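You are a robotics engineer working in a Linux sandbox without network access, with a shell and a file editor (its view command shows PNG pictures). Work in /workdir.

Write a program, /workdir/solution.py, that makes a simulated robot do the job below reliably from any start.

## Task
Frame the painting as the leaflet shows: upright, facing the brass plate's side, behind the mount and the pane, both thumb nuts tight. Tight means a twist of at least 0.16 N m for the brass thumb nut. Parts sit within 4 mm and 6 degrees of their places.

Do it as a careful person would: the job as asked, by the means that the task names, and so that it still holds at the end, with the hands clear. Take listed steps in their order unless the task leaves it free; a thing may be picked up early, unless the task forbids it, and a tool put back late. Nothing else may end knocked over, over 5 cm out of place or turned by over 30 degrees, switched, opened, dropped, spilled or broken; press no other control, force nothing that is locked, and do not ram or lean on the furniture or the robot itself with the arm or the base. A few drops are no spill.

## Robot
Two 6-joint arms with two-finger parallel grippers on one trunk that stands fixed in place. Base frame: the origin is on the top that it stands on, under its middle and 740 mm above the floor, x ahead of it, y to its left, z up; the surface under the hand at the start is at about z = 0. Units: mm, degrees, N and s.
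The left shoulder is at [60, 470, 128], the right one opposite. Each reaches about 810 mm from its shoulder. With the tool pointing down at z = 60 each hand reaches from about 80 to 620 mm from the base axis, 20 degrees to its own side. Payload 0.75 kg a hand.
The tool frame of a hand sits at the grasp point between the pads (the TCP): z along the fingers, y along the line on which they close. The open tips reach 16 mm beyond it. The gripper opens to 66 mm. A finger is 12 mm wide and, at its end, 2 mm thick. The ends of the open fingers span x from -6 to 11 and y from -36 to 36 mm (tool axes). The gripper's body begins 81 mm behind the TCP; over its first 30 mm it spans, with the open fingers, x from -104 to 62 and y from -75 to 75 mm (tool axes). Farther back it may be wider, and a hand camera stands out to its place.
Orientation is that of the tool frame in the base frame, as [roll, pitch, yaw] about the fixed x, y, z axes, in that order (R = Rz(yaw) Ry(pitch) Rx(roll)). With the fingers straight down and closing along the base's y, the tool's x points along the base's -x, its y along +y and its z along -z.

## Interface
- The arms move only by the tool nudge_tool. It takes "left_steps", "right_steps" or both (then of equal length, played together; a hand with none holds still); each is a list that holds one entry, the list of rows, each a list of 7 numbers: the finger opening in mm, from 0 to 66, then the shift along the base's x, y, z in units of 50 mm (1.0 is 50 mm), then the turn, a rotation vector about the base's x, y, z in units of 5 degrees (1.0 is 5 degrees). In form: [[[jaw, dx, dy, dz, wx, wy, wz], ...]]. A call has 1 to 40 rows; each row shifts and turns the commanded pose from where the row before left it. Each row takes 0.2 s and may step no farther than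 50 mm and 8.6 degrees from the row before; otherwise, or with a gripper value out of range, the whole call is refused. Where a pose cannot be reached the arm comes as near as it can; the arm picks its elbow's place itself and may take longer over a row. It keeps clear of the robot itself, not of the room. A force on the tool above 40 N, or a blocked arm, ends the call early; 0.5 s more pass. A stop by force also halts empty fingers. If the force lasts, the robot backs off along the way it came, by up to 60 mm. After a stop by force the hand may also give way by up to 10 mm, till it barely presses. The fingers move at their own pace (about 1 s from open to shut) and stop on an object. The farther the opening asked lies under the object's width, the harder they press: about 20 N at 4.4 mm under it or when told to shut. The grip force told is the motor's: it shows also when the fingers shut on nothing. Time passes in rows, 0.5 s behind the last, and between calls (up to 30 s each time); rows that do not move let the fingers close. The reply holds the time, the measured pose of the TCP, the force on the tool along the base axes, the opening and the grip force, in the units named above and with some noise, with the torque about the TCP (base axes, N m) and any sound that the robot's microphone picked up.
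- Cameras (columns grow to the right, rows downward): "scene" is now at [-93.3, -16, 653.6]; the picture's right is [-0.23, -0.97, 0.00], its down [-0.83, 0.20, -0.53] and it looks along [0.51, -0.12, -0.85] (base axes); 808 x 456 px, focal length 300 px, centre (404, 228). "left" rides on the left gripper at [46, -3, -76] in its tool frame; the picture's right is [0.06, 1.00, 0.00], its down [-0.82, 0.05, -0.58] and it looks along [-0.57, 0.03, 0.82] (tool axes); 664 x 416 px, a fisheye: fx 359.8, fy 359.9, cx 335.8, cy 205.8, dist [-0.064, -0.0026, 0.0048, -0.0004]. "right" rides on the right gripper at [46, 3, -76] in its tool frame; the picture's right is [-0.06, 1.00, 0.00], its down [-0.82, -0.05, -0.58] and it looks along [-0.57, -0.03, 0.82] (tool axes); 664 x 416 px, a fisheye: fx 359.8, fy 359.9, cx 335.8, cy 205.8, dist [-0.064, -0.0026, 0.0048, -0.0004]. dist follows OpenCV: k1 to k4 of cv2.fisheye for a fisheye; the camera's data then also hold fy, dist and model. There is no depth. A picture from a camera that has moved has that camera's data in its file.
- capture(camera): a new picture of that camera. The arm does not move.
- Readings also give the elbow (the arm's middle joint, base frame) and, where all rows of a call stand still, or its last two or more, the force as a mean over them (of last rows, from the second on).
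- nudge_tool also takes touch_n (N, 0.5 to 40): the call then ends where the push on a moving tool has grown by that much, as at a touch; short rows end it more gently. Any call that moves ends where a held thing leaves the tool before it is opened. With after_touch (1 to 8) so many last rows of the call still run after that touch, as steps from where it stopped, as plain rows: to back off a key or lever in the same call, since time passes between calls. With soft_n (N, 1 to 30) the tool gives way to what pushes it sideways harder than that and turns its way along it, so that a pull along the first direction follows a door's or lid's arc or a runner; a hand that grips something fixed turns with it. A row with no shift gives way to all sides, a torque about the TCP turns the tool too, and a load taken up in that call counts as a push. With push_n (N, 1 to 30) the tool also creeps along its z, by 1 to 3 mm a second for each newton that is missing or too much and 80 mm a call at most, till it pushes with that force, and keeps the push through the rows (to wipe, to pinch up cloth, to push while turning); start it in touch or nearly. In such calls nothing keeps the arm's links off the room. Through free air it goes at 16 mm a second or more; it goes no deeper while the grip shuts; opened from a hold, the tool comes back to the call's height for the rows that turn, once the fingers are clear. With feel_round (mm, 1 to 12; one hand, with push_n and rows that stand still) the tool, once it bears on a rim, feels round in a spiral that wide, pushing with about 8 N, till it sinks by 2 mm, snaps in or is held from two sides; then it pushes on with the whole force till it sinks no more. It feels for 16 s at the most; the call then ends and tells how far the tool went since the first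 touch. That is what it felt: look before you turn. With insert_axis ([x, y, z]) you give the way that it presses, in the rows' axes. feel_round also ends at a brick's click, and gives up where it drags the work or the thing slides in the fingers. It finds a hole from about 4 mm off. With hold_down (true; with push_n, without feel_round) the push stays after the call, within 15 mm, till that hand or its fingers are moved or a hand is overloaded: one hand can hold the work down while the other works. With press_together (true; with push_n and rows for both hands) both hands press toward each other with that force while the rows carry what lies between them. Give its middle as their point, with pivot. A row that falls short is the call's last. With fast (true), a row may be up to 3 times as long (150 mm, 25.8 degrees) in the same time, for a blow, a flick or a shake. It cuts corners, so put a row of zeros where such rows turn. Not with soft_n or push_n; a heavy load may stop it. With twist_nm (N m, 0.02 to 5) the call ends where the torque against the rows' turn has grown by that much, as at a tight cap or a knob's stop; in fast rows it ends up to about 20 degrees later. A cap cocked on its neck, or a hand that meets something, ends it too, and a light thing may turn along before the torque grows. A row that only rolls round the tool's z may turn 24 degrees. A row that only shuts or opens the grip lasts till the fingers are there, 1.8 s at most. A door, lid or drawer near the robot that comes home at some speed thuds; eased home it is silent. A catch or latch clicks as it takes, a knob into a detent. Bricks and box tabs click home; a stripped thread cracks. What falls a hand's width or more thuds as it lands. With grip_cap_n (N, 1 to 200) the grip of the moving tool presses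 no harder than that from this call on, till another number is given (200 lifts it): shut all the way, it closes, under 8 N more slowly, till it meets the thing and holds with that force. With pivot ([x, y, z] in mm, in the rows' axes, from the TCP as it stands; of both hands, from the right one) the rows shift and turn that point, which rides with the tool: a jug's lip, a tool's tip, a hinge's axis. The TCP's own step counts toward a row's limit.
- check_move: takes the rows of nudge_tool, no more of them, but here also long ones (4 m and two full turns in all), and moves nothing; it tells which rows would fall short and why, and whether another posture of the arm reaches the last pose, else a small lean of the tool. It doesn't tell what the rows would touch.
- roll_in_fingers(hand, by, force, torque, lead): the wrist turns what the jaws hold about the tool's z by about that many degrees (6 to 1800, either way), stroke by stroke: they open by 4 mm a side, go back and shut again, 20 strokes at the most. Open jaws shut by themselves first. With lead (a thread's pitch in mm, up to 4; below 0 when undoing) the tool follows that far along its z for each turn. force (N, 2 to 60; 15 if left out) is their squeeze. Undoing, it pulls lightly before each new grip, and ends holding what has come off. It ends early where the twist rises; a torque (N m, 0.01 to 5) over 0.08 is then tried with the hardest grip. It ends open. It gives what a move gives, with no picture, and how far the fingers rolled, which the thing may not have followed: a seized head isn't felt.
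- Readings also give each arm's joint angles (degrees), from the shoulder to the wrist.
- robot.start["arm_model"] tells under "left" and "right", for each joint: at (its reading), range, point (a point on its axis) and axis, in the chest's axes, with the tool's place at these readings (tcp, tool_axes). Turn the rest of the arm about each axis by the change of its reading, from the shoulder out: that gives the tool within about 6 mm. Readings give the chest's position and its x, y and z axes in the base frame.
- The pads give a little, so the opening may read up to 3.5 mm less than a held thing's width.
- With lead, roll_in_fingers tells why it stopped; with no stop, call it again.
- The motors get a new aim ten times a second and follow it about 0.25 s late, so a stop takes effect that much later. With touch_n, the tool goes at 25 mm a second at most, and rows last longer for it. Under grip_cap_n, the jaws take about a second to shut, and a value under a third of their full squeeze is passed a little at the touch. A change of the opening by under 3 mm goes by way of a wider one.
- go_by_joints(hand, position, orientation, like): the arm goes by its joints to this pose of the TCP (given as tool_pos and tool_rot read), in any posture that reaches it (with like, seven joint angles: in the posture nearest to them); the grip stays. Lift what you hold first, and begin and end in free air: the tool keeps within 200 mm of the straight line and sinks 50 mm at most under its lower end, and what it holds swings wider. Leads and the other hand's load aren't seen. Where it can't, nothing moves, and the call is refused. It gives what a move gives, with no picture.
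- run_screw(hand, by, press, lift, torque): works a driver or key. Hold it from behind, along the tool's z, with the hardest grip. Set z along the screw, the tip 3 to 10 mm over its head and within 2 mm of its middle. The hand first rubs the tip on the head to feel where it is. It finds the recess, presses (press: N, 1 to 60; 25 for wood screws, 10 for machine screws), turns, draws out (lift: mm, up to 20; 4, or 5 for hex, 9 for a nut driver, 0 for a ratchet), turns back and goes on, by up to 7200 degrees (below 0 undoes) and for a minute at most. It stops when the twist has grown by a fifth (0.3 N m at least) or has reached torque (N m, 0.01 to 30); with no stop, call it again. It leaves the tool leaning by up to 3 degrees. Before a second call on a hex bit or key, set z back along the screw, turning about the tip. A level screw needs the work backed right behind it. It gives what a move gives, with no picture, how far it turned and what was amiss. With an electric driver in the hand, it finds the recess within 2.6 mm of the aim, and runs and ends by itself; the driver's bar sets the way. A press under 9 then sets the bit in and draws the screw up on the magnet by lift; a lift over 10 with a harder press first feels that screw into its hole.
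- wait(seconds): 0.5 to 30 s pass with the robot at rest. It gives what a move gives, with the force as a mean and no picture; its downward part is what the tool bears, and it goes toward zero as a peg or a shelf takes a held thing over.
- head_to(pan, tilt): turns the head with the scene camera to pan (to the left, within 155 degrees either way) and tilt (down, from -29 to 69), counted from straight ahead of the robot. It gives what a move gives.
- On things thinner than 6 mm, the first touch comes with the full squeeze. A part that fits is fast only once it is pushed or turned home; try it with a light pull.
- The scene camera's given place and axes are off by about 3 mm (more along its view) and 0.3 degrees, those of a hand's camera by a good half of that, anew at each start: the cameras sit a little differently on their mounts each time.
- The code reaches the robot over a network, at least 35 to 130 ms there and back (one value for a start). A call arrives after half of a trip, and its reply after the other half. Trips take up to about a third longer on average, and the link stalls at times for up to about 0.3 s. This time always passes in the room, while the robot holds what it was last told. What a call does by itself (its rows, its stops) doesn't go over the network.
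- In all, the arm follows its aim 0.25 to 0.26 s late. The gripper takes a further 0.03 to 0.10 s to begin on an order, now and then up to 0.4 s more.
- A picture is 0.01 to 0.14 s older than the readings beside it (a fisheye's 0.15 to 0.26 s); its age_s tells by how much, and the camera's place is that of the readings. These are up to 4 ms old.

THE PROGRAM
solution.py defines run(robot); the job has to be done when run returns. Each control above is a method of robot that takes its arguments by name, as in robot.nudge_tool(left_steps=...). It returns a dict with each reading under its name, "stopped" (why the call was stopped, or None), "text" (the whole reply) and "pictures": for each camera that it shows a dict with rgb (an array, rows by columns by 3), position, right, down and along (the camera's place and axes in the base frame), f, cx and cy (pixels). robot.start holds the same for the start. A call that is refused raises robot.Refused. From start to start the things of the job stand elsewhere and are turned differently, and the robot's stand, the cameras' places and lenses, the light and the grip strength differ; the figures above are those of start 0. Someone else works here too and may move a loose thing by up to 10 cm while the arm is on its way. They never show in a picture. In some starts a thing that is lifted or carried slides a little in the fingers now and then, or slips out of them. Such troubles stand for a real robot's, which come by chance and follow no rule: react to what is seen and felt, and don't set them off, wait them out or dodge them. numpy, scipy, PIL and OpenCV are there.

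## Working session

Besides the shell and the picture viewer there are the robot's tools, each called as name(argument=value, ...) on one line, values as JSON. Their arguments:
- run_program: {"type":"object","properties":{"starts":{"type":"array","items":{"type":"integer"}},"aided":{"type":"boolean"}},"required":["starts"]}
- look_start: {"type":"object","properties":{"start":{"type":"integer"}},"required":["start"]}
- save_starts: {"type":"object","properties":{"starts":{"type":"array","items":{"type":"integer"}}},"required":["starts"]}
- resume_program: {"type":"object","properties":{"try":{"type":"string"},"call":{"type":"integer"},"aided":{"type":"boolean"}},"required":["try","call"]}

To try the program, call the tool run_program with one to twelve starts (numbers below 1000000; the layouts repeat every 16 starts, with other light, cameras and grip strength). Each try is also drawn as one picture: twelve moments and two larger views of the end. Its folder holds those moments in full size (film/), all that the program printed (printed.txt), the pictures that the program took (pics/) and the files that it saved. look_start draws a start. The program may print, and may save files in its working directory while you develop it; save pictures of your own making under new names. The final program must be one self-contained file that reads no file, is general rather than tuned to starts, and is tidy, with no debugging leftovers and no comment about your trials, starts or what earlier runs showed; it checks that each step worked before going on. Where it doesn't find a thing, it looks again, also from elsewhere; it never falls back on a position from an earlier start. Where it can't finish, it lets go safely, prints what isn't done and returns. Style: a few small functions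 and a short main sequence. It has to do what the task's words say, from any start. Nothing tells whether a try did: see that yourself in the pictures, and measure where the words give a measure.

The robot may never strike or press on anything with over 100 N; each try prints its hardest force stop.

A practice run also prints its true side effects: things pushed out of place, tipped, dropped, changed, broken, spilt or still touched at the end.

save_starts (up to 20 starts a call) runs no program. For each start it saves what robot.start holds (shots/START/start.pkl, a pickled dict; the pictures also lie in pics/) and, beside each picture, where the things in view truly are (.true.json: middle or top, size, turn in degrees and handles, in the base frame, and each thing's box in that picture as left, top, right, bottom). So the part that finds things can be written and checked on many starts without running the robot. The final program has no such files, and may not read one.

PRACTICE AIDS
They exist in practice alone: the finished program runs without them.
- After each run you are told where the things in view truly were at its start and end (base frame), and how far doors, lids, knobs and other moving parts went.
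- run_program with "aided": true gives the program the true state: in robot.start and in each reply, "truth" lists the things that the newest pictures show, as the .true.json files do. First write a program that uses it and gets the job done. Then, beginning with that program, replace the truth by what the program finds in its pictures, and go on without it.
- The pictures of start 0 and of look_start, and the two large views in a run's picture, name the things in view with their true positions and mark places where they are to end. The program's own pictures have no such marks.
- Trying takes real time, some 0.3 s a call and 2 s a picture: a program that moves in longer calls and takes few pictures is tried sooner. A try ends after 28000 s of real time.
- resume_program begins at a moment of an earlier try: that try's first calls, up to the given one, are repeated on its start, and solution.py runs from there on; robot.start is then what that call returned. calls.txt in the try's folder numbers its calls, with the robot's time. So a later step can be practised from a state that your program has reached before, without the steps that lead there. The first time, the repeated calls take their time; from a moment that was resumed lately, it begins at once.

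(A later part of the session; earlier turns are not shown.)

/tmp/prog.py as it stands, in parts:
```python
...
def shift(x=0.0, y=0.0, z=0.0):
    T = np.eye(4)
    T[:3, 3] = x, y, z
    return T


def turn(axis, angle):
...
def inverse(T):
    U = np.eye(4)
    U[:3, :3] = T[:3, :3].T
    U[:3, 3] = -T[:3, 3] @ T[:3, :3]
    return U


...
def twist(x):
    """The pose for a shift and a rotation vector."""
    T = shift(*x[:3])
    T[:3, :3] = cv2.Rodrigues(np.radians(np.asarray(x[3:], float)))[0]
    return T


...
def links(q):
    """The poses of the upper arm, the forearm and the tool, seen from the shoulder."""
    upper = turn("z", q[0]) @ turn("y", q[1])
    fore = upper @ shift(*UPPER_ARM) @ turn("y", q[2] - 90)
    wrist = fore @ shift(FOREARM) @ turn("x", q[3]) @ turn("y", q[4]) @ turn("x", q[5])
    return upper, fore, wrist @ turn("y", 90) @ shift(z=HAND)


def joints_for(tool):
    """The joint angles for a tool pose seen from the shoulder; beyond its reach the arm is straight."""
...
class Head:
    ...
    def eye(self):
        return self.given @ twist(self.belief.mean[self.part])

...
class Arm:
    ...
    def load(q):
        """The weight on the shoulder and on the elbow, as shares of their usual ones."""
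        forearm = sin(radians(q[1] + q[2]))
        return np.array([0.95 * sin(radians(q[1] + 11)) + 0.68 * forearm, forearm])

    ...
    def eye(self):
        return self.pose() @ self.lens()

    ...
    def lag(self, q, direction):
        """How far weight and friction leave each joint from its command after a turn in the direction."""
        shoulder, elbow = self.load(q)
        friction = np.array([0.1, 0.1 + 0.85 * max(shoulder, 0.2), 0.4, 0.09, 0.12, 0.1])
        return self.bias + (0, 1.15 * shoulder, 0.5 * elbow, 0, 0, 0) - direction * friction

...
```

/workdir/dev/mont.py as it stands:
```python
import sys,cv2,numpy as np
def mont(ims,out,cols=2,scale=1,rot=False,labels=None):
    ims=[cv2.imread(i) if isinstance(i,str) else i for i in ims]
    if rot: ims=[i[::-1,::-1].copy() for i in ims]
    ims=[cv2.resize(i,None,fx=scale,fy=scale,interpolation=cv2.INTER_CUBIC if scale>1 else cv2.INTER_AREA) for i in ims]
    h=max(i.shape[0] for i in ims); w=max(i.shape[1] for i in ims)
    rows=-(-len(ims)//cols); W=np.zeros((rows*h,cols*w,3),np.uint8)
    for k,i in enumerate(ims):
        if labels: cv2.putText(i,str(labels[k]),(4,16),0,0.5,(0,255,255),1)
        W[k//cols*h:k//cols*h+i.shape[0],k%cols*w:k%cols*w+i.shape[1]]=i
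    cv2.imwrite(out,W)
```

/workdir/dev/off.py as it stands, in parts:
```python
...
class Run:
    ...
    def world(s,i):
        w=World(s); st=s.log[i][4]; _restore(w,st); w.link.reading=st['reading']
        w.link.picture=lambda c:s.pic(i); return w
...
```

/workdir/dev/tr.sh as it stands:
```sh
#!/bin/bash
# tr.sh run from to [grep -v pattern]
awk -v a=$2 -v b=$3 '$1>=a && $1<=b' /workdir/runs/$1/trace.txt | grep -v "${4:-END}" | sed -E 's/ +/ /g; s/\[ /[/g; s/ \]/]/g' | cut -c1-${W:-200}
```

```bash
cd /workdir/dev && cat > lag6.py <<'E'
from off import *
D=pickle.load(open('/tmp/lagD.pkl','rb'))
a0=Run('012_start16').world(Run('012_start16').caps[0]).arms[0]
def J(cmd):
    T=links(cmd)[2]; q=joints_for(T); f=lambda U:(joints_for(U)-q)/1e-3; E=np.eye(3)*1e-3; P=shift(*T[:3,3]); Rr=lambda e:twist(np.r_[0,0,0,e])
    return dict(p=np.array([f(shift(*e)@T) for e in E]).T*1.5, tool=np.array([f(T@Rr(e)) for e in E]).T*.3,
      baserot=np.array([f(P@Rr(e)@inverse(P)@T) for e in E]).T*.3, frame=np.array([f(Rr(e)@T) for e in E]).T*.3, joint=np.eye(6)*.3,
      toolp=np.array([f(T@shift(*e)) for e in E]).T*1.5)
models=['','joint','p tool','p baserot','p tool baserot','p tool frame','p tool joint','p toolp tool','p toolp tool frame baserot']
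tot={m:[] for m in models}; seqs=[]
for k in sorted({x[:2] for x in D}):
    S=[x for x in D if x[:2]==k and x[3][2]>25]
    if len(S)<50: continue
    F=[];y=[];jj=[];ii=[]
    for x in S:
        Jx=J(x[3]-x[5]); r=x[5]-a0.lag(x[3],np.sign(x[4]))
        for j in range(6):
            if j not in (1,2) or 0.25<abs(x[4][j]) and x[4][j]*x[6][j]>0 and x[7][j]*x[6][j]>0 and abs(x[7][j])>.1: F.append({n:v[j] for n,v in Jx.items()});y.append(r[j]);jj.append(j);ii.append(x[2])
    y=np.array(y); jj=np.array(jj); ii=np.array(ii)
    for m in models:
        X=np.array([np.concatenate([f[n] for n in m.split()]+[[0]]) for f in F]); res=np.zeros(len(y))
        for fold in range(5):
            te=(ii//12)%5==fold; w=1.*~te
            for _ in range(3):
                c=np.linalg.lstsq(np.vstack([X*w[:,None]/.25,np.eye(X.shape[1])]),np.r_[y*w/.25,np.zeros(X.shape[1])],rcond=None)[0]; r=y-X@c; w=~te/np.hypot(1,r/.4)
            res[te]=r[te]
        tot[m].append(np.c_[jj,res])
for nm,v in tot.items():
    v=np.vstack(v); print('%-30s'%nm,np.array([1.48*np.median(abs(v[v[:,0]==j,1])) for j in range(6)]))
for x in D:
    if x[0].endswith('t16') and x[1]==1 and x[2]<280 and abs(x[4]).max()>5: print(x[2],x[3].round().astype(int),x[5])
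E
python3 lag6.py 2>/dev/null
```

```text
                               [0.19 0.25 0.39 0.22 0.37 0.32]
joint                          [0.18 0.27 0.34 0.22 0.36 0.3 ]
p tool                         [0.17 0.21 0.3  0.2  0.29 0.28]
p baserot                      [0.18 0.23 0.31 0.22 0.34 0.29]
p tool baserot                 [0.17 0.21 0.3  0.19 0.29 0.29]
p tool frame                   [0.17 0.23 0.3  0.2  0.29 0.29]
p tool joint                   [0.17 0.21 0.27 0.19 0.29 0.29]
p toolp tool                   [0.17 0.21 0.3  0.2  0.29 0.29]
p toolp tool frame baserot     [0.18 0.21 0.31 0.19 0.28 0.29]
5 [ 60 -29 102   0 108  60] [-0.4   1.16 -0.5  -0.03  0.64 -0.42]
6 [ -5 -28 102   0 106   0] [-0.02 -0.38  0.91 -0.11  0.38 -0.05]
19 [63  5 92  0 63  0] [ 0.07 -0.17  1.2  -0.18  0.27  0.35]
22 [ 52   2 103   6  43 -86] [ 0.08  1.85  0.21  0.04  0.23 -0.07]
24 [73 26 55 -7 85 91] [-0.03  2.32  0.47  0.05 -0.09 -0.17]
26 [70 10 85 -7 67 50] [ 0.24  2.26  0.04 -0.07  0.05  0.56]
28 [ -3 -27 102  -4 108   3] [-0.07  1.09 -0.2   0.07 -0.18  0.16]
31 [ 88  22  77 -16  99 145] [-0.03  0.21  0.33  0.19  0.52 -0.08]
33 [ 87  21  83 -17  93 144] [ 0.07  2.14 -0.11  0.24  0.06  0.13]
35 [ 86  21  88 -17  87 144] [ 0.01  0.04 -0.11  0.06  0.12 -0.36]
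62 [ 53  20  76  10  71 -41] [ 0.02  2.53  0.78  0.09 -0.3  -0.34]
66 [ -3 -27 102  -5 107   3] [ 0.27  1.27 -0.32  0.15 -0.01  0.08]
82 [ 80   1  96 -34  47  45] [-0.43  0.08  0.58  0.62  0.33 -0.54]
106 [ -3 -27 102  -5 107   4] [ 0.55  1.23 -0.28 -0.04 -0.13  0.87]
121 [ 83   1  91 -33  67  56] [ 0.16  0.59 -0.04  0.02  0.86  0.09]
141 [ -3 -27 102  -5 107   4] [ 0.53  1.08 -0.04 -0.19 -0.42  0.47]
157 [ 85   0  92 -33  67  57] [-0.03  0.16  0.63  0.14  0.25  0.07]
177 [ -3 -27 102  -5 107   4] [ 0.51  1.08 -0.13 -0.08 -0.05  0.63]
190 [ 86   0  92 -34  68  59] [-0.24  0.28  0.66  0.25  0.11 -0.1 ]
210 [ -2 -27 102  -5 108   4] [ 0.72  1.11 -0.31 -0.29  0.1   0.68]
213 [ 17   8 118   5  83  18] [ 0.14  0.31 -0.28  0.07 -0.02  0.01]
217 [ 18  10 126   6  72  18] [-0.06  0.15 -0.53 -0.09  0.35  0.42]
250 [ -2 -28 102  -5 107   4] [ 0.76  1.04 -0.18 -0.32  0.11  0.78]
253 [   6   -2  122   -5   60 -129] [ 0.05  0.03 -0.31 -0.04  0.37  0.59]
257 [   5    5  126   -5   49 -129] [ 0.09  0.02 -0.21  0.09  0.12  0.05]
278 [  58   37   45   -4  100 -149] [-0.46  0.78 -1.    0.17 -0.04  0.88]
```

```bash
cd /workdir/dev && cat > lag7.py <<'E'
from off import *
a0=Run('012_start16').world(Run('012_start16').caps[0]).arms[0]
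RS=[Run(d.split('/')[-1]) for d in sorted(glob.glob('/workdir/runs/012_*'))]
for nm,f in (('exact',lambda r:r),('2',lambda r:r.round(2)),('3',lambda r:r.round(3)),('.1',lambda r:np.r_[r[0],(r[1:4]*50).round(1)/50,(r[4:]*5).round(1)/5])):
    out=[]
    for R in RS:
        T=[None,None]; prev=[None,None]
        for i,e in R.log.items():
            if e[1]=='go_by_joints':
                a=int(e[2]['hand']=='right'); T[a]=shift(*(np.array(e[2]['position'])-(60,470*(1-2*a),128))); T[a][:3,:3]=Rotation.from_euler('xyz',e[2]['orientation'],degrees=True).as_matrix()
            if e[1]!='nudge_tool': continue
            a=int('right_steps' in e[2]); n=('left','right')[a]
            if e[3]['stopped']: T[a]=None
            if T[a] is None: continue
            for r in e[2][n+'_steps'][0]:
                r=f(np.array(r,float)); T[a][:3,3]+=r[1:4]*50; T[a][:3,:3]=twist(np.r_[0,0,0,r[4:]*5])[:3,:3]@T[a][:3,:3]
            q=e[4][a][1]
            if prev[a] is not None and r[0]>0: out.append(q-joints_for(T[a])-a0.lag(q,np.sign(q-prev[a])))
            prev[a]=q
    print(nm,1.48*np.median(abs(np.array(out)),0))
# structure function of the Cartesian residual (wrist/waist only)
D=pickle.load(open('/tmp/lagD.pkl','rb'))
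for k in sorted({x[:2] for x in D})[8:]:
    S=[x for x in D if x[:2]==k and abs(x[3][1]+27)<4 and abs(x[3][0])<10 and abs(x[3][5])<15]
    print(k[0][-7:],k[1],'j1',' '.join('%.1f'%x[5][0] for x in S),'| j4',' '.join('%.1f'%x[5][3] for x in S),'| j5',' '.join('%.1f'%x[5][4] for x in S))
E
python3 lag7.py 2>/dev/null; grep -m3 nudge ../runs/012_start16/calls.txt | cut -c1-300
```

```text
exact [0.19 0.36 0.45 0.23 0.37 0.31]
2 [0.67 1.14 1.53 0.5  0.94 1.06]
3 [0.19 0.37 0.46 0.22 0.39 0.32]
.1 [0.45 0.78 0.95 0.93 1.12 1.62]
start16 0 j1 -0.2 -0.3 -0.0 -0.0 -0.0 -0.0 -0.2 -0.4 -0.4 -0.3 | j4 -0.0 0.0 0.1 0.1 -0.1 -0.2 -0.1 -0.0 0.1 0.1 | j5 0.1 -0.2 -0.2 0.3 -0.0 0.4 0.1 -0.1 0.3 -0.1
start16 1 j1 -0.0 -0.1 0.3 0.6 0.5 0.5 0.7 0.8 0.1 0.2 -0.1 | j4 -0.1 0.1 0.1 -0.0 -0.2 -0.1 -0.3 -0.3 0.0 -0.2 -0.1 | j5 0.4 -0.2 -0.0 -0.1 -0.4 -0.0 0.1 0.1 -0.2 -0.0 -0.6
start17 0 j1 -0.1 -0.5 -0.3 -0.2 0.0 -0.0 0.0 0.2 0.0 0.2 -0.0 0.1 0.3 0.3 -0.2 0.3 -0.5 -0.4 -0.4 | j4 0.1 -0.0 0.0 -0.1 -0.2 0.1 0.0 -0.3 -0.3 -0.3 -0.0 -0.1 -0.2 -0.1 0.0 -0.1 0.1 0.0 0.2 | j5 0.2 -0.1 -0.1 -0.5 0.1 -0.1 -0.0 0.0 -0.1 0.1 0.0 -0.1 -0.2 -0.4 0.1 -0.6 -0.4 -0.3 -0.4
start17 1 j1 0.1 0.7 0.5 0.6 0.3 0.3 0.3 0.4 0.7 0.5 0.2 0.5 0.2 0.4 0.4 0.4 | j4 0.1 -0.3 -0.2 -0.2 -0.1 -0.2 -0.1 -0.1 -0.3 -0.2 -0.2 -0.1 -0.1 -0.1 -0.2 -0.2 | j5 0.1 -0.2 -0.1 -0.3 -0.2 -0.2 -0.3 -0.2 -0.2 -0.3 -0.1 -0.2 -0.2 -0.2 -0.3 -0.0
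start18 0 j1 0.0 -0.6 -0.9 -0.2 0.5 -0.1 -0.4 -0.5 0.1 -0.4 | j4 -0.2 0.0 0.3 0.2 -0.3 -0.2 0.0 0.4 0.3 0.1 | j5 -0.0 -0.2 0.1 -0.3 0.1 -0.5 -0.3 -0.3 -0.4 -0.3
start18 1 j1 0.5 0.5 -0.1 0.0 -0.3 0.4 0.4 -0.5 0.1 0.4 | j4 0.0 -0.2 0.1 0.1 0.1 -0.0 0.0 0.1 -0.0 -0.1 | j5 -0.1 -0.5 -0.3 -0.6 -0.7 -0.7 -0.1 -0.4 -0.4 -0.0
start20 0 j1 -0.2 -0.2 -0.6 0.0 -0.3 -0.5 0.2 -0.2 0.2 -0.5 -0.4 0.0 -0.4 -0.4 -0.6 0.0 | j4 0.1 0.1 0.0 -0.2 0.2 0.1 -0.1 -0.2 -0.0 0.0 0.2 0.1 0.1 0.1 0.3 0.2 | j5 0.3 -0.4 -0.1 -0.6 -0.5 -0.5 -0.0 -0.4 -0.5 -0.5 -0.7 -0.6 -0.5 -0.5 -0.8 0.2
start20 1 j1 0.2 0.2 0.1 0.6 0.6 0.1 0.3 0.3 0.0 -0.1 0.4 0.9 0.3 | j4 -0.0 -0.0 -0.3 -0.0 -0.3 -0.2 -0.3 -0.0 0.2 -0.0 -0.1 -0.4 -0.3 | j5 0.4 -0.1 -0.1 -0.1 -0.3 -0.2 -0.2 -0.1 0.1 -0.1 -0.2 -0.0 0.4
start24 0 j1 -1.1 -0.5 -0.0 -0.1 0.3 -0.5 -0.4 -0.3 0.1 0.1 | j4 0.1 0.1 0.1 0.2 0.0 0.0 0.1 0.1 0.0 0.3 | j5 0.1 -0.4 -0.3 -0.2 -0.4 -0.2 0.2 0.1 -1.0 -0.2
start24 1 j1 -0.2 0.2 0.2 -0.1 0.2 0.0 0.3 -0.1 0.0 1.0 0.0 | j4 -0.1 -0.1 0.2 0.5 -0.1 -0.1 0.1 0.0 0.0 -0.1 -0.4 | j5 -0.1 -0.2 -0.0 -0.6 -0.1 -0.2 0.2 -0.1 -0.2 -0.1 -0.2
start26 0 j1 -0.1 -0.3 -0.3 0.0 0.3 0.1 0.0 0.1 -0.3 -0.7 0.4 -0.1 0.1 | j4 0.1 0.1 0.1 -0.1 0.1 -0.0 -0.0 -0.3 0.0 0.1 -0.0 0.0 -0.1 | j5 -0.1 -0.1 -0.1 -0.4 -0.6 -0.5 -0.5 -0.4 0.1 -0.2 -0.1 -0.2 -0.2
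start26 1 j1 0.4 -0.2 0.3 0.3 0.1 0.0 -0.0 -0.3 -0.0 -0.4 0.3 0.3 0.2 | j4 -0.0 0.0 -0.3 -0.4 -0.1 -0.2 -0.3 -0.0 -0.1 -0.1 -0.0 0.0 -0.3 | j5 0.1 -0.2 -0.3 -0.2 -0.3 -0.6 -0.2 -0.3 -0.3 0.0 -0.0 -0.1 -0.0
start27 0 j1 0.0 -0.2 -0.5 -0.1 -0.8 -0.6 -0.7 -0.4 -0.2 -0.4 | j4 -0.1 0.1 0.1 0.0 0.0 -0.2 -0.2 0.1 0.1 0.1 | j5 0.0 -0.1 0.0 -0.3 -0.4 -0.2 -0.3 -0.2 0.4 0.1
start27 1 j1 0.2 -0.2 0.1 0.7 -0.5 -0.1 -0.1 0.1 0.1 0.3 -0.0 -0.1 | j4 0.0 0.0 0.0 0.0 -0.1 0.0 -0.2 -0.0 -0.0 -0.1 -0.1 -0.2 | j5 0.2 -0.4 -0.8 0.0 -0.1 -0.2 -0.2 0.0 -0.2 -0.3 -0.1 -0.3
start29 0 j1 -0.6 0.1 -0.5 0.0 -0.1 -0.4 -0.9 -0.2 0.1 -0.1 | j4 0.0 0.0 0.1 0.0 -0.1 -0.0 -0.1 -0.3 -0.2 -0.1 | j5 0.1 -0.1 -0.3 -0.4 -0.1 -0.1 -0.3 -0.1 -0.2 -0.2
start29 1 j1 -0.2 -0.1 -0.1 0.0 -0.2 -0.5 -0.1 0.1 0.6 0.3 0.4 | j4 -0.0 -0.1 0.2 0.3 -0.0 0.2 0.2 0.2 -0.0 -0.1 -0.3 | j5 0.1 -0.2 -0.3 -0.2 -0.5 -0.5 -0.4 -0.5 -0.0 0.1 -0.4
2 3.2 s nudge_tool
3 6.8 s nudge_tool
5 10.9 s nudge_tool
```

```bash
cd /workdir/dev && cat > lag8.py <<'E'
from off import *
for d in sorted(glob.glob('/workdir/runs/01[12]_*')):
    R=Run(d.split('/')[-1]); seqs={}; k=0; ok=[True,True]
    for i,e in R.log.items():
        if e[1]=='go_by_joints': ok[e[2]['hand']=='right']=True
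        if e[1]!='nudge_tool': continue
        a=int('right_steps' in e[2])
        if e[3]['stopped']: ok[a]=False; k+=1
        if R.log[i-1][1]!='nudge_tool' if i>1 else True: continue
        (c,q),(c0,q0)=e[4][a],R.log[i-1][4][a]
        if ok[a] and abs(c-c0)[:5].max()<1e-6 and c[5]-c0[5]<-280:
            seqs.setdefault((k,a),[]).append(np.r_[(q-c)-(q0-c0),turn('z',-q[0])[:3,:3]@(links(q)[2]-links(q0)[2])[:3,3],q[2]])
    for k,v in seqs.items():
        v=np.array(v); print(d[-7:],k[1],len(v),v.mean(0),'sd',v.std(0)[:9])
E
python3 lag8.py 2>&1 | tail -20
```

```text
Traceback (most recent call last):
  File "/workdir/dev/lag8.py", line 9, in <module>
    if R.log[i-1][1]!='nudge_tool' if i>1 else True: continue
       ~~~~~^^^^^
KeyError: 392
```

```bash
cd /workdir/dev && sed -i 's/01\[12\]_/012_/' lag8.py && python3 lag8.py 2>&1 | tail -20
```

```text
start16 1 9 [-0.11 -0.16  0.34 -0.   -0.84  0.44  1.73 -1.01 -0.43 55.41] sd [0.16 0.12 0.24 0.11 0.2  0.25 0.43 1.41 1.36]
start16 0 7 [ 0.15 -0.12 -0.07 -0.3  -0.32  0.64  1.31  0.14  1.37 81.17] sd [0.12 0.05 0.17 0.13 0.18 0.25 0.38 1.13 0.68]
start17 0 7 [ 0.08 -0.18  0.97 -0.05 -0.91  0.36  0.58  0.5  -3.36 41.73] sd [0.12 0.11 0.28 0.1  0.22 0.15 0.77 1.12 1.51]
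start18 1 7 [-0.09 -0.02 -0.03  0.16  0.24  0.47 -0.72 -0.17  0.3  81.94] sd [0.11 0.05 0.08 0.13 0.25 0.14 0.81 0.54 0.54]
start20 0 7 [-0.14 -0.02 -0.8   0.36  0.42  0.47  0.49 -0.    4.21 40.84] sd [0.09 0.22 0.73 0.2  0.67 0.2  1.17 1.41 3.06]
start24 1 7 [ 0.01 -0.02 -0.1   0.01  0.05  0.31  0.21  0.12  0.66 77.19] sd [0.07 0.19 0.17 0.06 0.2  0.23 0.81 0.49 1.23]
start24 0 7 [ 0.13 -0.04 -0.11 -0.21 -0.04  0.65  0.54  0.26  0.91 76.31] sd [0.12 0.06 0.26 0.11 0.48 0.17 1.14 1.18 1.32]
start26 0 7 [-0.07 -0.    0.07 -0.09 -0.04  0.42 -0.03 -0.93 -0.37 38.98] sd [0.09 0.08 0.39 0.07 0.34 0.2  0.42 1.07 1.86]
start26 0 9 [-0.12  0.28 -0.46 -0.62  0.24  0.54  0.63 -3.24 -0.42 39.42] sd [0.35 0.29 0.44 0.25 0.33 0.22 0.87 4.05 2.73]
start27 1 7 [ 0.02 -0.02 -0.03 -0.03  0.03  0.54 -0.    0.03  0.29 81.22] sd [0.04 0.12 0.11 0.14 0.26 0.24 0.95 0.61 0.78]
start27 0 7 [ 0.03 -0.09 -0.09 -0.07 -0.03  0.51  0.29  0.04  1.31 53.11] sd [0.05 0.1  0.33 0.08 0.33 0.19 0.55 0.44 1.3 ]
start29 1 7 [-0.11 -0.02  0.02  0.24 -0.01  0.06 -0.07 -0.04  0.1  70.91] sd [0.09 0.11 0.24 0.08 0.23 0.21 0.67 0.89 1.8 ]
start29 0 7 [ 0.15 -0.05  0.05 -0.02 -0.43  0.37  1.2   0.93  0.11 96.37] sd [0.13 0.06 0.1  0.09 0.23 0.24 0.49 0.85 0.35]
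```

```bash
cd /workdir/dev && cat > lag9.py <<'E'
from off import *
from scipy.optimize import least_squares
a0=Run('012_start16').world(Run('012_start16').caps[0]).arms[0]
for d in sorted(glob.glob('/workdir/runs/012_*')):
    R=Run(d.split('/')[-1])
    for i,e in R.log.items():
        if e[1]!='nudge_tool' or not e[3]['stopped']: continue
        a=int('right_steps' in e[2]); n=('left','right')[a]; c0,q0=e[4][a]; seq=[]
        for k in range(i+1,i+16):
            f=R.log.get(k)
            if not f or f[1]=='go_by_joints' and f[2]['hand']==n: break
            if f[1]=='nudge_tool' and n+'_steps' in f[2]:
                if f[3]['stopped']: break
                seq.append((np.array(f[2][n+'_steps'][0],float),f[4][a][1]))
        if sum(s[0][0,0]>0 and abs(s[0][:,1:]).max()>0 for s in seq)<3: continue
        def res(x):
            T=links(q0+x)[2]; out=[]
            for rows,q in seq:
                for r in rows: T[:3,3]+=r[1:4]*50; T[:3,:3]=twist(np.r_[0,0,0,r[4:]*5])[:3,:3]@T[:3,:3]
                if rows[0,0]>0 and abs(rows[:,1:]).max()>0:
                    r=q-joints_for(T)-a0.lag(q,0); fr=a0.lag(q,0)-a0.lag(q,1); out+=[np.sign(r)*np.maximum(abs(r)-fr,0),.1*r]
            return np.concatenate(out)
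        x=least_squares(res,np.zeros(6)).x; B=np.r_[(c0-q0)[:5],0]
        print(d[-7:],i,e[3]['stopped'][30:44],'off',x,'B',B[:5],'rms A %.2f B %.2f C %.2f fit %.2f'%tuple(np.sqrt((res(v)**2).mean()*2) for v in (0*x,B,-a0.lag(q0,0),x)))
E
python3 lag9.py 2>&1 | sed -E 's/ +/ /g'
```

```text
start16 353 the torque gr off [ 0.28 -1.69 -0.75 -0.61 0.4 -0.58] B [-0.09 -2.64 0.61 -0.03 -0.34] rms A 0.85 B 0.34 C 0.29 fit 0.04
start16 496 the torque gr off [-0.13 -0.98 -0.2 0.12 -0.22 -0.78] B [ 0.08 -1.52 -0.07 0.26 0.1 ] rms A 1.41 B 0.42 C 0.32 fit 0.08
start17 438 the torque gr off [ 0.25 -1. -2. -0.67 1.67 -0.98] B [-0.09 -1.69 -1.73 0.42 1.26] rms A 2.66 B 2.75 C 1.01 fit 0.12
start18 414 : the torque g off [-0.27 -1.09 0.09 0.1 -0.43 -0.95] B [ 0.51 -2.1 -0.52 -0.14 0.38] rms A 1.54 B 1.13 C 0.54 fit 0.08
start20 523 the torque gr off [-0.02 -1.21 -0.34 0. 0.14 -0.71] B [-0.02 -2.34 -1.47 0.06 0.5 ] rms A 3.97 B 11.76 C 2.14 fit 0.11
start24 376 : the torque g off [ 0.06 -1.1 -0.12 -0.19 -0.16 -0.41] B [ 0.21 -2.4 0.22 -0.02 0.16] rms A 1.28 B 0.72 C 0.55 fit 0.09
start24 539 the torque gr off [-0.02 -1.02 -0.17 -0.01 -0.16 -0.57] B [-0.14 -1.21 -1.56 0.27 0.65] rms A 1.31 B 1.44 C 0.48 fit 0.11
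start26 443 the torque gr off [ 0. -1.18 -0.52 -0.11 0.07 -1.01] B [-0.12 -0.48 -0.65 -0.12 0.13] rms A 3.61 B 1.40 C 1.29 fit 0.14
start27 373 : the torque g off [-0.1 -1.01 -0.06 0.09 -0.32 -0.45] B [-0.05 -1.79 -0.41 -0.01 0.22] rms A 1.31 B 0.67 C 0.37 fit 0.07
start27 508 the torque gr off [ 0.06 -1.05 -0.41 0.04 -0.04 -0.64] B [ 0.06 -1.8 0.26 0.01 -0.32] rms A 2.00 B 0.33 C 0.54 fit 0.14
start27 533 the torque gre off [ 0.01 -1.29 -0.5 -0. -0.12 -1.3 ] B [ 0.69 -0.85 2.56 -1.41 -2.89] rms A 0.68 B 1.76 C 0.51 fit 0.09
start29 447 the torque gr off [-0. -0.99 -0.84 -0.05 0.07 -0.52] B [ 0.02 -0.48 -0.12 -0. 0.02] rms A 0.46 B 0.31 C 0.21 fit 0.08
start29 460 the torque gr off [ 0.02 -1.09 -0.39 0.15 -0.06 -0.72] B [-0.67 -0.19 1.31 1.58 -1.05] rms A 1.80 B 1.76 C 0.30 fit 0.11
start29 606 the torque gr off [-0.04 -0.65 -0.57 -0.02 0.16 -0.36] B [-0.18 -1.39 -0.35 0.23 0.88] rms A 1.09 B 0.47 C 0.26 fit 0.09
```

```bash
cd /workdir; W=190 dev/tr.sh 012_start20 368 400 'capture\|fits\|END\|plinth0\|leaflet' ; echo; W=190 dev/tr.sh 012_start27 392 402 'capture\|fits\|END\|plinth0\|leaflet'; echo;  W=190 dev/tr.sh 012_start17 149 158 'END\|leaflet\|nut\|rail'
```

```text
368 move r 8 t 705.00 [333.4 66.9 191.1 | -178.9 -36.5 89.5] lag [0.17 2.45 0.58 -0.17 -0.39 -0.09] w 66.00 F [10.1, 16.6, 3.5] 
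370 = True top rail6[332.3 100.0 135.3 | -0.0 -0.1 -0.1] mid [332.3 100. 145.8] TRUE [330.0, 101.0, 146.0] 90 0 Q l.75 r.71 l.76 r.72 r.75 l.71
370 > holds top rail top rail6[332.3 100.0 135.3 | -0.0 -0.1 -0.1]
370 < holds True top rail6[332.3 100.0 135.3 | -0.0 -0.1 -0.1]
370 < insert None top rail6[332.3 100.0 135.3 | -0.0 -0.1 -0.1]
370 < fill None
370 > fill right thumb nut
371 move l 22 t 711.10 [258.7 486.4 302.4 | 179.9 0.7 -174.7] lag [-0.62 -0.6 1.61 0.31 -0.76 -0.72] w 66.00 F [-5.0, -1.8, -7.2] 
372 move r 34 t 718.60 [261.4 -486.9 305.0 | 179.6 0.2 175.3] lag [0.01 1.14 -0.44 0.21 0.14 -0.23] w 66.00 F [7.0, 0.2, 5.7] 
373 head_to {'pan': 0, 'tilt': 55} None 
374 = True thumb nut9[212.2 -341.8 -0.2 | 0.0 0.0 135.6] mid [212.2 -341.8 10.3] TRUE [212.0, -339.0, 11.0] 173 0 Q h.80 h.80
374 confirm True thumb nut 1.00
374 = True thumb nut10[387.9 -131.0 -0.2 | -0.0 -0.0 159.6] mid [387.9 -131. 10.3] TRUE [387.0, -130.0, 11.0] -38 0 Q h.78 h.79
374 confirm True thumb nut 0.92
374 > choose right thumb nut
374 < choose (7.26 right grip[-0.0 0.0 19.5 | 180.0 0.0 150.0] [130.0 20.0 0.0 | 0.0 0.0 120.0])
374 > choose right thumb nut
374 < choose (7.15 right grip[0.0 -0.0 19.5 | 180.0 0.0 -30.0] [130.0 20.0 0.0 | 0.0 0.0 -60.0])
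374 > pick right thumb nut10[387.9 -131.0 -0.2 | -0.0 -0.0 159.6] grip[0.0 -0.0 19.5 | 180.0 0.0 -30.0] 35
375 move r 27 t 733.60 [388.3 -129.5 77.6 | 179.4 -0.3 129.6] lag [-0.03 -0.11 0.98 -0.02 0.13 -0.1] w 66.00 F [-9.3, -8.7, 0.0] 
376 = True thumb nut10[388.2 -131.0 -0.5 | 0.0 0.0 158.9] mid [388.2 -131. 10.] TRUE [387.0, -130.0, 11.0] -38 0 Q r.64 r.69
376 confirm True thumb nut 0.96
377 move r 5 t 735.70 [389.1 -128.9 55.8 | 179.3 -0.2 128.9] lag [0.2 -0.06 0.14 -0.08 0.01 -0.11] w 48.00 F [0.7, 2.6, 4.6] 
378 = True thumb nut10[388.3 -131.1 -0.6 | 0.0 0.0 159.4] mid [388.3 -131.1 9.9] TRUE [387.0, -130.0, 11.0] -38 0 Q r.66 r.69
378 confirm True thumb nut 0.96
379 move r 9 t 738.40 [389.2 -129.8 20.7 | 179.4 -0.1 129.5] lag [0.19 0.06 0.26 -0.2 -0.17 0.1] w 48.00 F [0.0, 0.6, 3.2] 
380 move r 3 t 739.60 [389.0 -130.1 20.3 | 179.5 -0.1 129.5] lag [0.17 0.05 0.29 -0.18 -0.22 -0.13] w 48.00 F [-0.5, -0.3, 3.2] 
381 move r 3 t 740.80 [388.4 -130.8 18.9 | 179.8 -0.1 129.3] lag [0.14 0.13 0.34 -0.11 -0.21 -0.01] w 48.00 F [-1.9, -1.0, 3.3] 
382 move r 3 t 742.40 [387.3 -131.9 17.9 | -179.8 -0.1 129.3] lag [0.11 0.19 0.46 -0.04 0.01 -0.08] w 23.00 F [0.1, 0.6, 6.3] 
383 move r 9 t 744.90 [387.7 -132.3 52.2 | -179.9 -0.1 129.2] lag [0.08 2.43 1.21 -0.03 -0.31 -0.06] w 0.00 F [3.5, 3.6, 1.1] stopped in row 9 (right hand): the held thing left the tool; the
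383 TROUBLE the right arm was stopped: stopped in row 9 (right hand): the held thing left the tool; the commanded pose is now the measured one
383 > free_hands right thumb nut
383 > forget thumb nut10[387.7 -132.3 33.7 | 0.1 -0.0 159.2]
383 < forget None thumb nut10
384 move r 3 t 746.30 [387.6 -132.4 52.2 | -179.9 -0.1 129.2] lag [0. -0.02 0.05 0. -0.03 -0.] w 12.00 F [3.0, 4.0, 1.1] 
385 move r 9 t 748.70 [391.1 -129.1 103.3 | 178.5 -0.3 129.1] lag [0.06 1.78 0.32 -0.06 -0.29 0.14] w 12.00 F [-0.1, -0.3, -5.8] 
385 < free_hands None
386 go_by_joints {'hand': 'right', 'position': [389.21155139826345, -128.99061372760104, 120.08002083761102], 'orientation': [177.21347578233033, -2.4624164973178893, 125.45184057039948]} No
387 move r 27 t 755.60 [262.1 -487.5 303.4 | 179.7 -0.1 175.1] lag [-0.11 1.31 -0.23 -0.04 -0.07 -0.13] w 12.00 F [8.7, 0.0, 5.6] 
388 head_to {'pan': 0, 'tilt': 55} None 
389 = True thumb nut9[212.2 -341.9 -0.2 | 0.0 0.0 135.8] mid [212.2 -341.9 10.3] TRUE [212.0, -339.0, 11.0] 173 0 Q h.80 h.80
389 confirm True thumb nut 1.00
389 > search thumb nut10
389 < search q0.77 thumb nut10[385.9 -132.4 -0.0 | 0.0 -0.0 2.1]
389 > choose right thumb nut
389 < choose (7.27 right grip[-0.0 0.0 19.5 | 180.0 0.0 150.0] [130.0 20.0 0.0 | 0.0 0.0 120.0])
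389 > choose right thumb nut
389 < choose (7.13 right grip[-0.0 -0.0 19.5 | -180.0 0.0 -120.0] [130.0 20.0 0.0 | 0.0 0.0 0.0])
389 > pick right thumb nut10[385.9 -132.4 -0.0 | 0.0 -0.0 2.1] grip[-0.0 -0.0 19.5 | -180.0 0.0 -120.0] 35
390 move r 27 t 771.10 [388.0 -132.6 75.5 | 179.9 0.3 -118.0] lag [-0.32 0.18 0.81 0.01 0.16 -0.1] w 65.40 F [-7.8, -9.0, 0.2] 
391 = True thumb nut10[386.8 -132.8 -0.3 | 0.0 0.0 5.6] mid [386.8 -132.8 10.2] TRUE [385.0, -131.0, 11.0] -40 0 Q r.59 r.60
391 confirm True thumb nut 1.00
392 move r 5 t 773.10 [388.3 -131.9 53.9 | 179.9 0.3 -114.4] lag [-0.19 0.28 -0.08 -0.03 0.15 -0.01] w 48.40 F [-2.0, -1.7, 2.2] 
393 = True thumb nut10[386.7 -132.8 -0.3 | 0.0 0.0 4.4] mid [386.7 -132.8 10.2] TRUE [385.0, -131.0, 11.0] -40 0 Q r.66 r.66
393 confirm True thumb nut 1.00
394 move r 8 t 775.70 [388.1 -131.8 22.3 | 179.9 0.2 -115.5] lag [-0.16 0.19 -0.34 -0.01 0.57 -0.35] w 48.40 F [2.6, 1.5, 4.3] 
395 move r 3 t 776.90 [387.8 -131.9 21.8 | 179.9 0.2 -115.5] lag [-0.13 0.18 -0.26 0. 0.62 -0.34] w 48.40 F [1.5, 0.3, 3.8] 
396 move r 3 t 778.10 [387.3 -132.5 20.2 | 179.9 0.1 -115.5] lag [-0.15 0.25 -0.14 0.02 0.52 -0.4] w 48.40 F [0.3, -0.2, 3.6] 
397 move r 3 t 779.70 [387.9 -131.6 19.5 | 180.0 0.4 -115.5] lag [-0.12 0.31 -0.11 0.01 0.11 -0.38] w 23.00 F [4.8, 4.5, 11.3] 
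398 move r 9 t 782.10 [388.0 -131.7 52.5 | 180.0 0.6 -115.7] lag [-0.13 2.49 1.21 0.09 -0.45 -0.27] w 23.00 F [-1.4, -1.5, -6.9] 
400 = True thumb nut10[387.3 -132.8 31.3 | 0.3 -0.0 4.4] mid [387.3 -132.9 41.8] TRUE [386.0, -132.0, 43.0] -41 0 inhand [1.5 0.1 21.0 | 179.9 -0.2 -120.0] Q r.75 h.00 r.76 h.00 h.00 r.76
400 < pick None thumb nut10[387.3 -132.8 31.3 | 0.3 -0.0 4.4]
400 > put_down thumb nut10[387.3 -132.8 31.3 | 0.3 -0.0 4.4] [130.0 20.0 0.0 | 0.0 0.0 0.0]

392 move r 34 t 787.40 [260.9 -488.6 299.2 | -179.2 0.0 174.9] lag [0.12 1.07 0.11 -0.02 -0.18 -0.46] w 47.60 F [6.3, 0.1, 5.3] 
393 head_to {'pan': 0, 'tilt': 55} None 
394 = True thumb nut9[198.9 -387.2 -0.1 | 0.0 0.0 40.0] mid [198.9 -387.2 10.4] TRUE [201.0, -388.0, 11.0] 103 0 Q h.77 h.77
394 confirm True thumb nut 0.99
394 > choose left thumb nut
394 < choose (6.70 right grip[-0.0 0.0 19.5 | 180.0 0.0 180.0] [130.0 -20.0 0.0 | 0.0 0.0 90.0])
394 > pick right thumb nut9[198.9 -387.2 -0.1 | 0.0 0.0 40.0] grip[-0.0 0.0 19.5 | 180.0 0.0 180.0] 35
395 move r 18 t 797.30 [197.5 -388.0 72.1 | -179.5 -0.2 -140.2] lag [0.12 0.85 -0.19 -0.02 0.46 0.59] w 65.80 F [8.2, 4.5, 0.7] 
396 = False thumb nut9[199.0 -387.2 -0.1 | 0.0 0.0 40.0] mid [199. -387.2 10.4] TRUE [247.0, -367.0, 11.0] 102 0 Q r.11 r.19
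396 confirm False thumb nut -0.97
396 > forget thumb nut9[199.0 -387.2 -0.1 | 0.0 0.0 40.0]
396 < forget None thumb nut9
396 TROUBLE the thumb nut is not where it was
396 > free_hands left thumb nut
396 < free_hands None
397 move r 18 t 802.00 [258.9 -487.6 301.4 | -179.3 0.8 175.1] lag [0.25 -0.46 0.99 -0.14 -0.32 -0.46] w 65.80 F [-5.3, 1.1, -7.6] 
398 head_to {'pan': 0, 'tilt': 55} None 
399 > search thumb nut9
399 < search q0.77 thumb nut9[245.0 -365.6 -0.0 | 0.0 0.0 139.0]
399 > choose left thumb nut
399 < choose (6.55 right grip[0.0 0.0 19.5 | 180.0 0.0 90.0] [130.0 -20.0 0.0 | 0.0 0.0 180.0])
399 > pick right thumb nut9[245.0 -365.6 -0.0 | 0.0 0.0 139.0] grip[0.0 0.0 19.5 | 180.0 0.0 90.0] 35
400 move r 18 t 811.60 [242.4 -367.2 74.1 | -179.4 0.4 -131.0] lag [-0.21 -0.81 0.23 0.1 0.37 0.17] w 65.80 F [-0.1, -0.9, 4.9] 
401 = True thumb nut9[246.0 -366.6 -0.3 | -0.0 0.0 145.5] mid [246. -366.6 10.2] TRUE [247.0, -367.0, 11.0] 102 0 Q r.53 r.57
401 confirm True thumb nut 0.99
402 move r 5 t 813.70 [244.0 -367.9 52.0 | -179.4 0.2 -124.3] lag [0.04 -0.45 0.15 0.02 0.18 -0.03] w 47.60 F [-0.2, 0.9, 6.2] 

149 head_to {'pan': 0, 'tilt': 55} None 
150 capture scene
150 fits h0:0.89 h1:0.88
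150 fits h2:0.81
150 = True block2[316.1 334.8 -0.1 | 0.1 0.1 23.4] mid [316.2 334.8 14.9] TRUE [317.0, 329.0, 15.0] -67 0 Q h.81 h.81
150 confirm True block 
150 fits h6:0.94
150 fits h9:0.69
150 fits h10:0.68
150 > choose mount
150 < choose (1.31 left grip[-0.0 -3.5 101.0 | 180.0 0.0 90.0] 0)
150 > pick left mount4[367.3 356.3 13.3 | 0.3 -1.1 23.4] grip[-0.0 -3.5 101.0 | 180.0 0.0 90.0] 35
151 move l 18 t 316.10 [365.7 351.8 170.8 | 178.7 -0.2 113.7] lag [0.14 0.06 -0.19 0.03 0.39 -0.28] w 66.00 F [1.9, 0.4, 4.5] 
152 capture left
152 = True plinth0[330.1 104.9 0.6 | 0.0 0.2 -0.1] mid [330.1 104.9 10.6] TRUE [330.0, 100.0, 83.0] -90 0 Q l.73 l.75
152 fits l3:0.65 l5:0.52 l7:0.51 l8:0.53
152 = True block2[316.2 334.8 -0.1 | 0.1 0.1 23.3] mid [316.2 334.8 14.9] TRUE [317.0, 329.0, 15.0] -67 0 Q l.50 l.52
152 confirm True block 
152 TROUBLE the mount is not where it was
152 > free_hands mount
152 < free_hands None
153 move l 18 t 320.80 [258.9 487.1 302.2 | -179.9 -0.0 -174.8] lag [-0.04 1. 0.78 0.1 -0.09 -0.03] w 66.00 F [0.6, -1.5, -5.6] 
154 head_to {'pan': 0, 'tilt': 55} None 
155 capture scene
155 fits l4:0.39 h0:0.89 h1:0.89
155 fits h2:0.82
155 = True block2[316.3 334.8 -0.1 | 0.1 0.1 23.4] mid [316.3 334.8 14.9] TRUE [317.0, 329.0, 15.0] -67 0 Q h.82 h.83
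155 confirm True block 
155 fits h6:0.94
155 fits h9:0.71
155 fits h10:0.68
155 > choose mount
155 < choose (1.33 left grip[0.0 3.5 101.0 | -180.0 0.0 -90.0] 0)
155 > pick left mount4[367.4 356.2 13.3 | 0.3 -1.1 23.4] grip[0.0 3.5 101.0 | -180.0 0.0 -90.0] 35
156 move l 23 t 327.80 [363.1 358.1 171.2 | -178.6 0.3 -66.6] lag [0.06 0.03 -0.24 0.14 0.43 0.12] w 66.00 F [0.8, -0.1, 3.7] 
157 capture left
157 = False plinth0[330.1 104.9 0.6 | 0.0 0.2 -0.1] mid [330.1 104.9 10.6] TRUE [330.0, 100.0, 83.0] -90 0 Q l.00 l.00
157 fits l5:0.48 l6:0.57
157 = True block2[333.4 341.4 -0.0 | 0.1 0.1 23.2] mid [333.5 341.4 15.] TRUE [317.0, 329.0, 15.0] -67 0 Q l.38 l.46
157 confirm True block 
157 TROUBLE the mount is not where it was
157 > free_hands mount
157 < free_hands None
158 move l 23 t 333.50 [259.4 487.4 303.1 | -179.9 0.1 -174.7] lag [0.05 1.01 0.66 0.02 -0.04 -0.14] w 66.00 F [2.2, -1.3, -5.1] 
```

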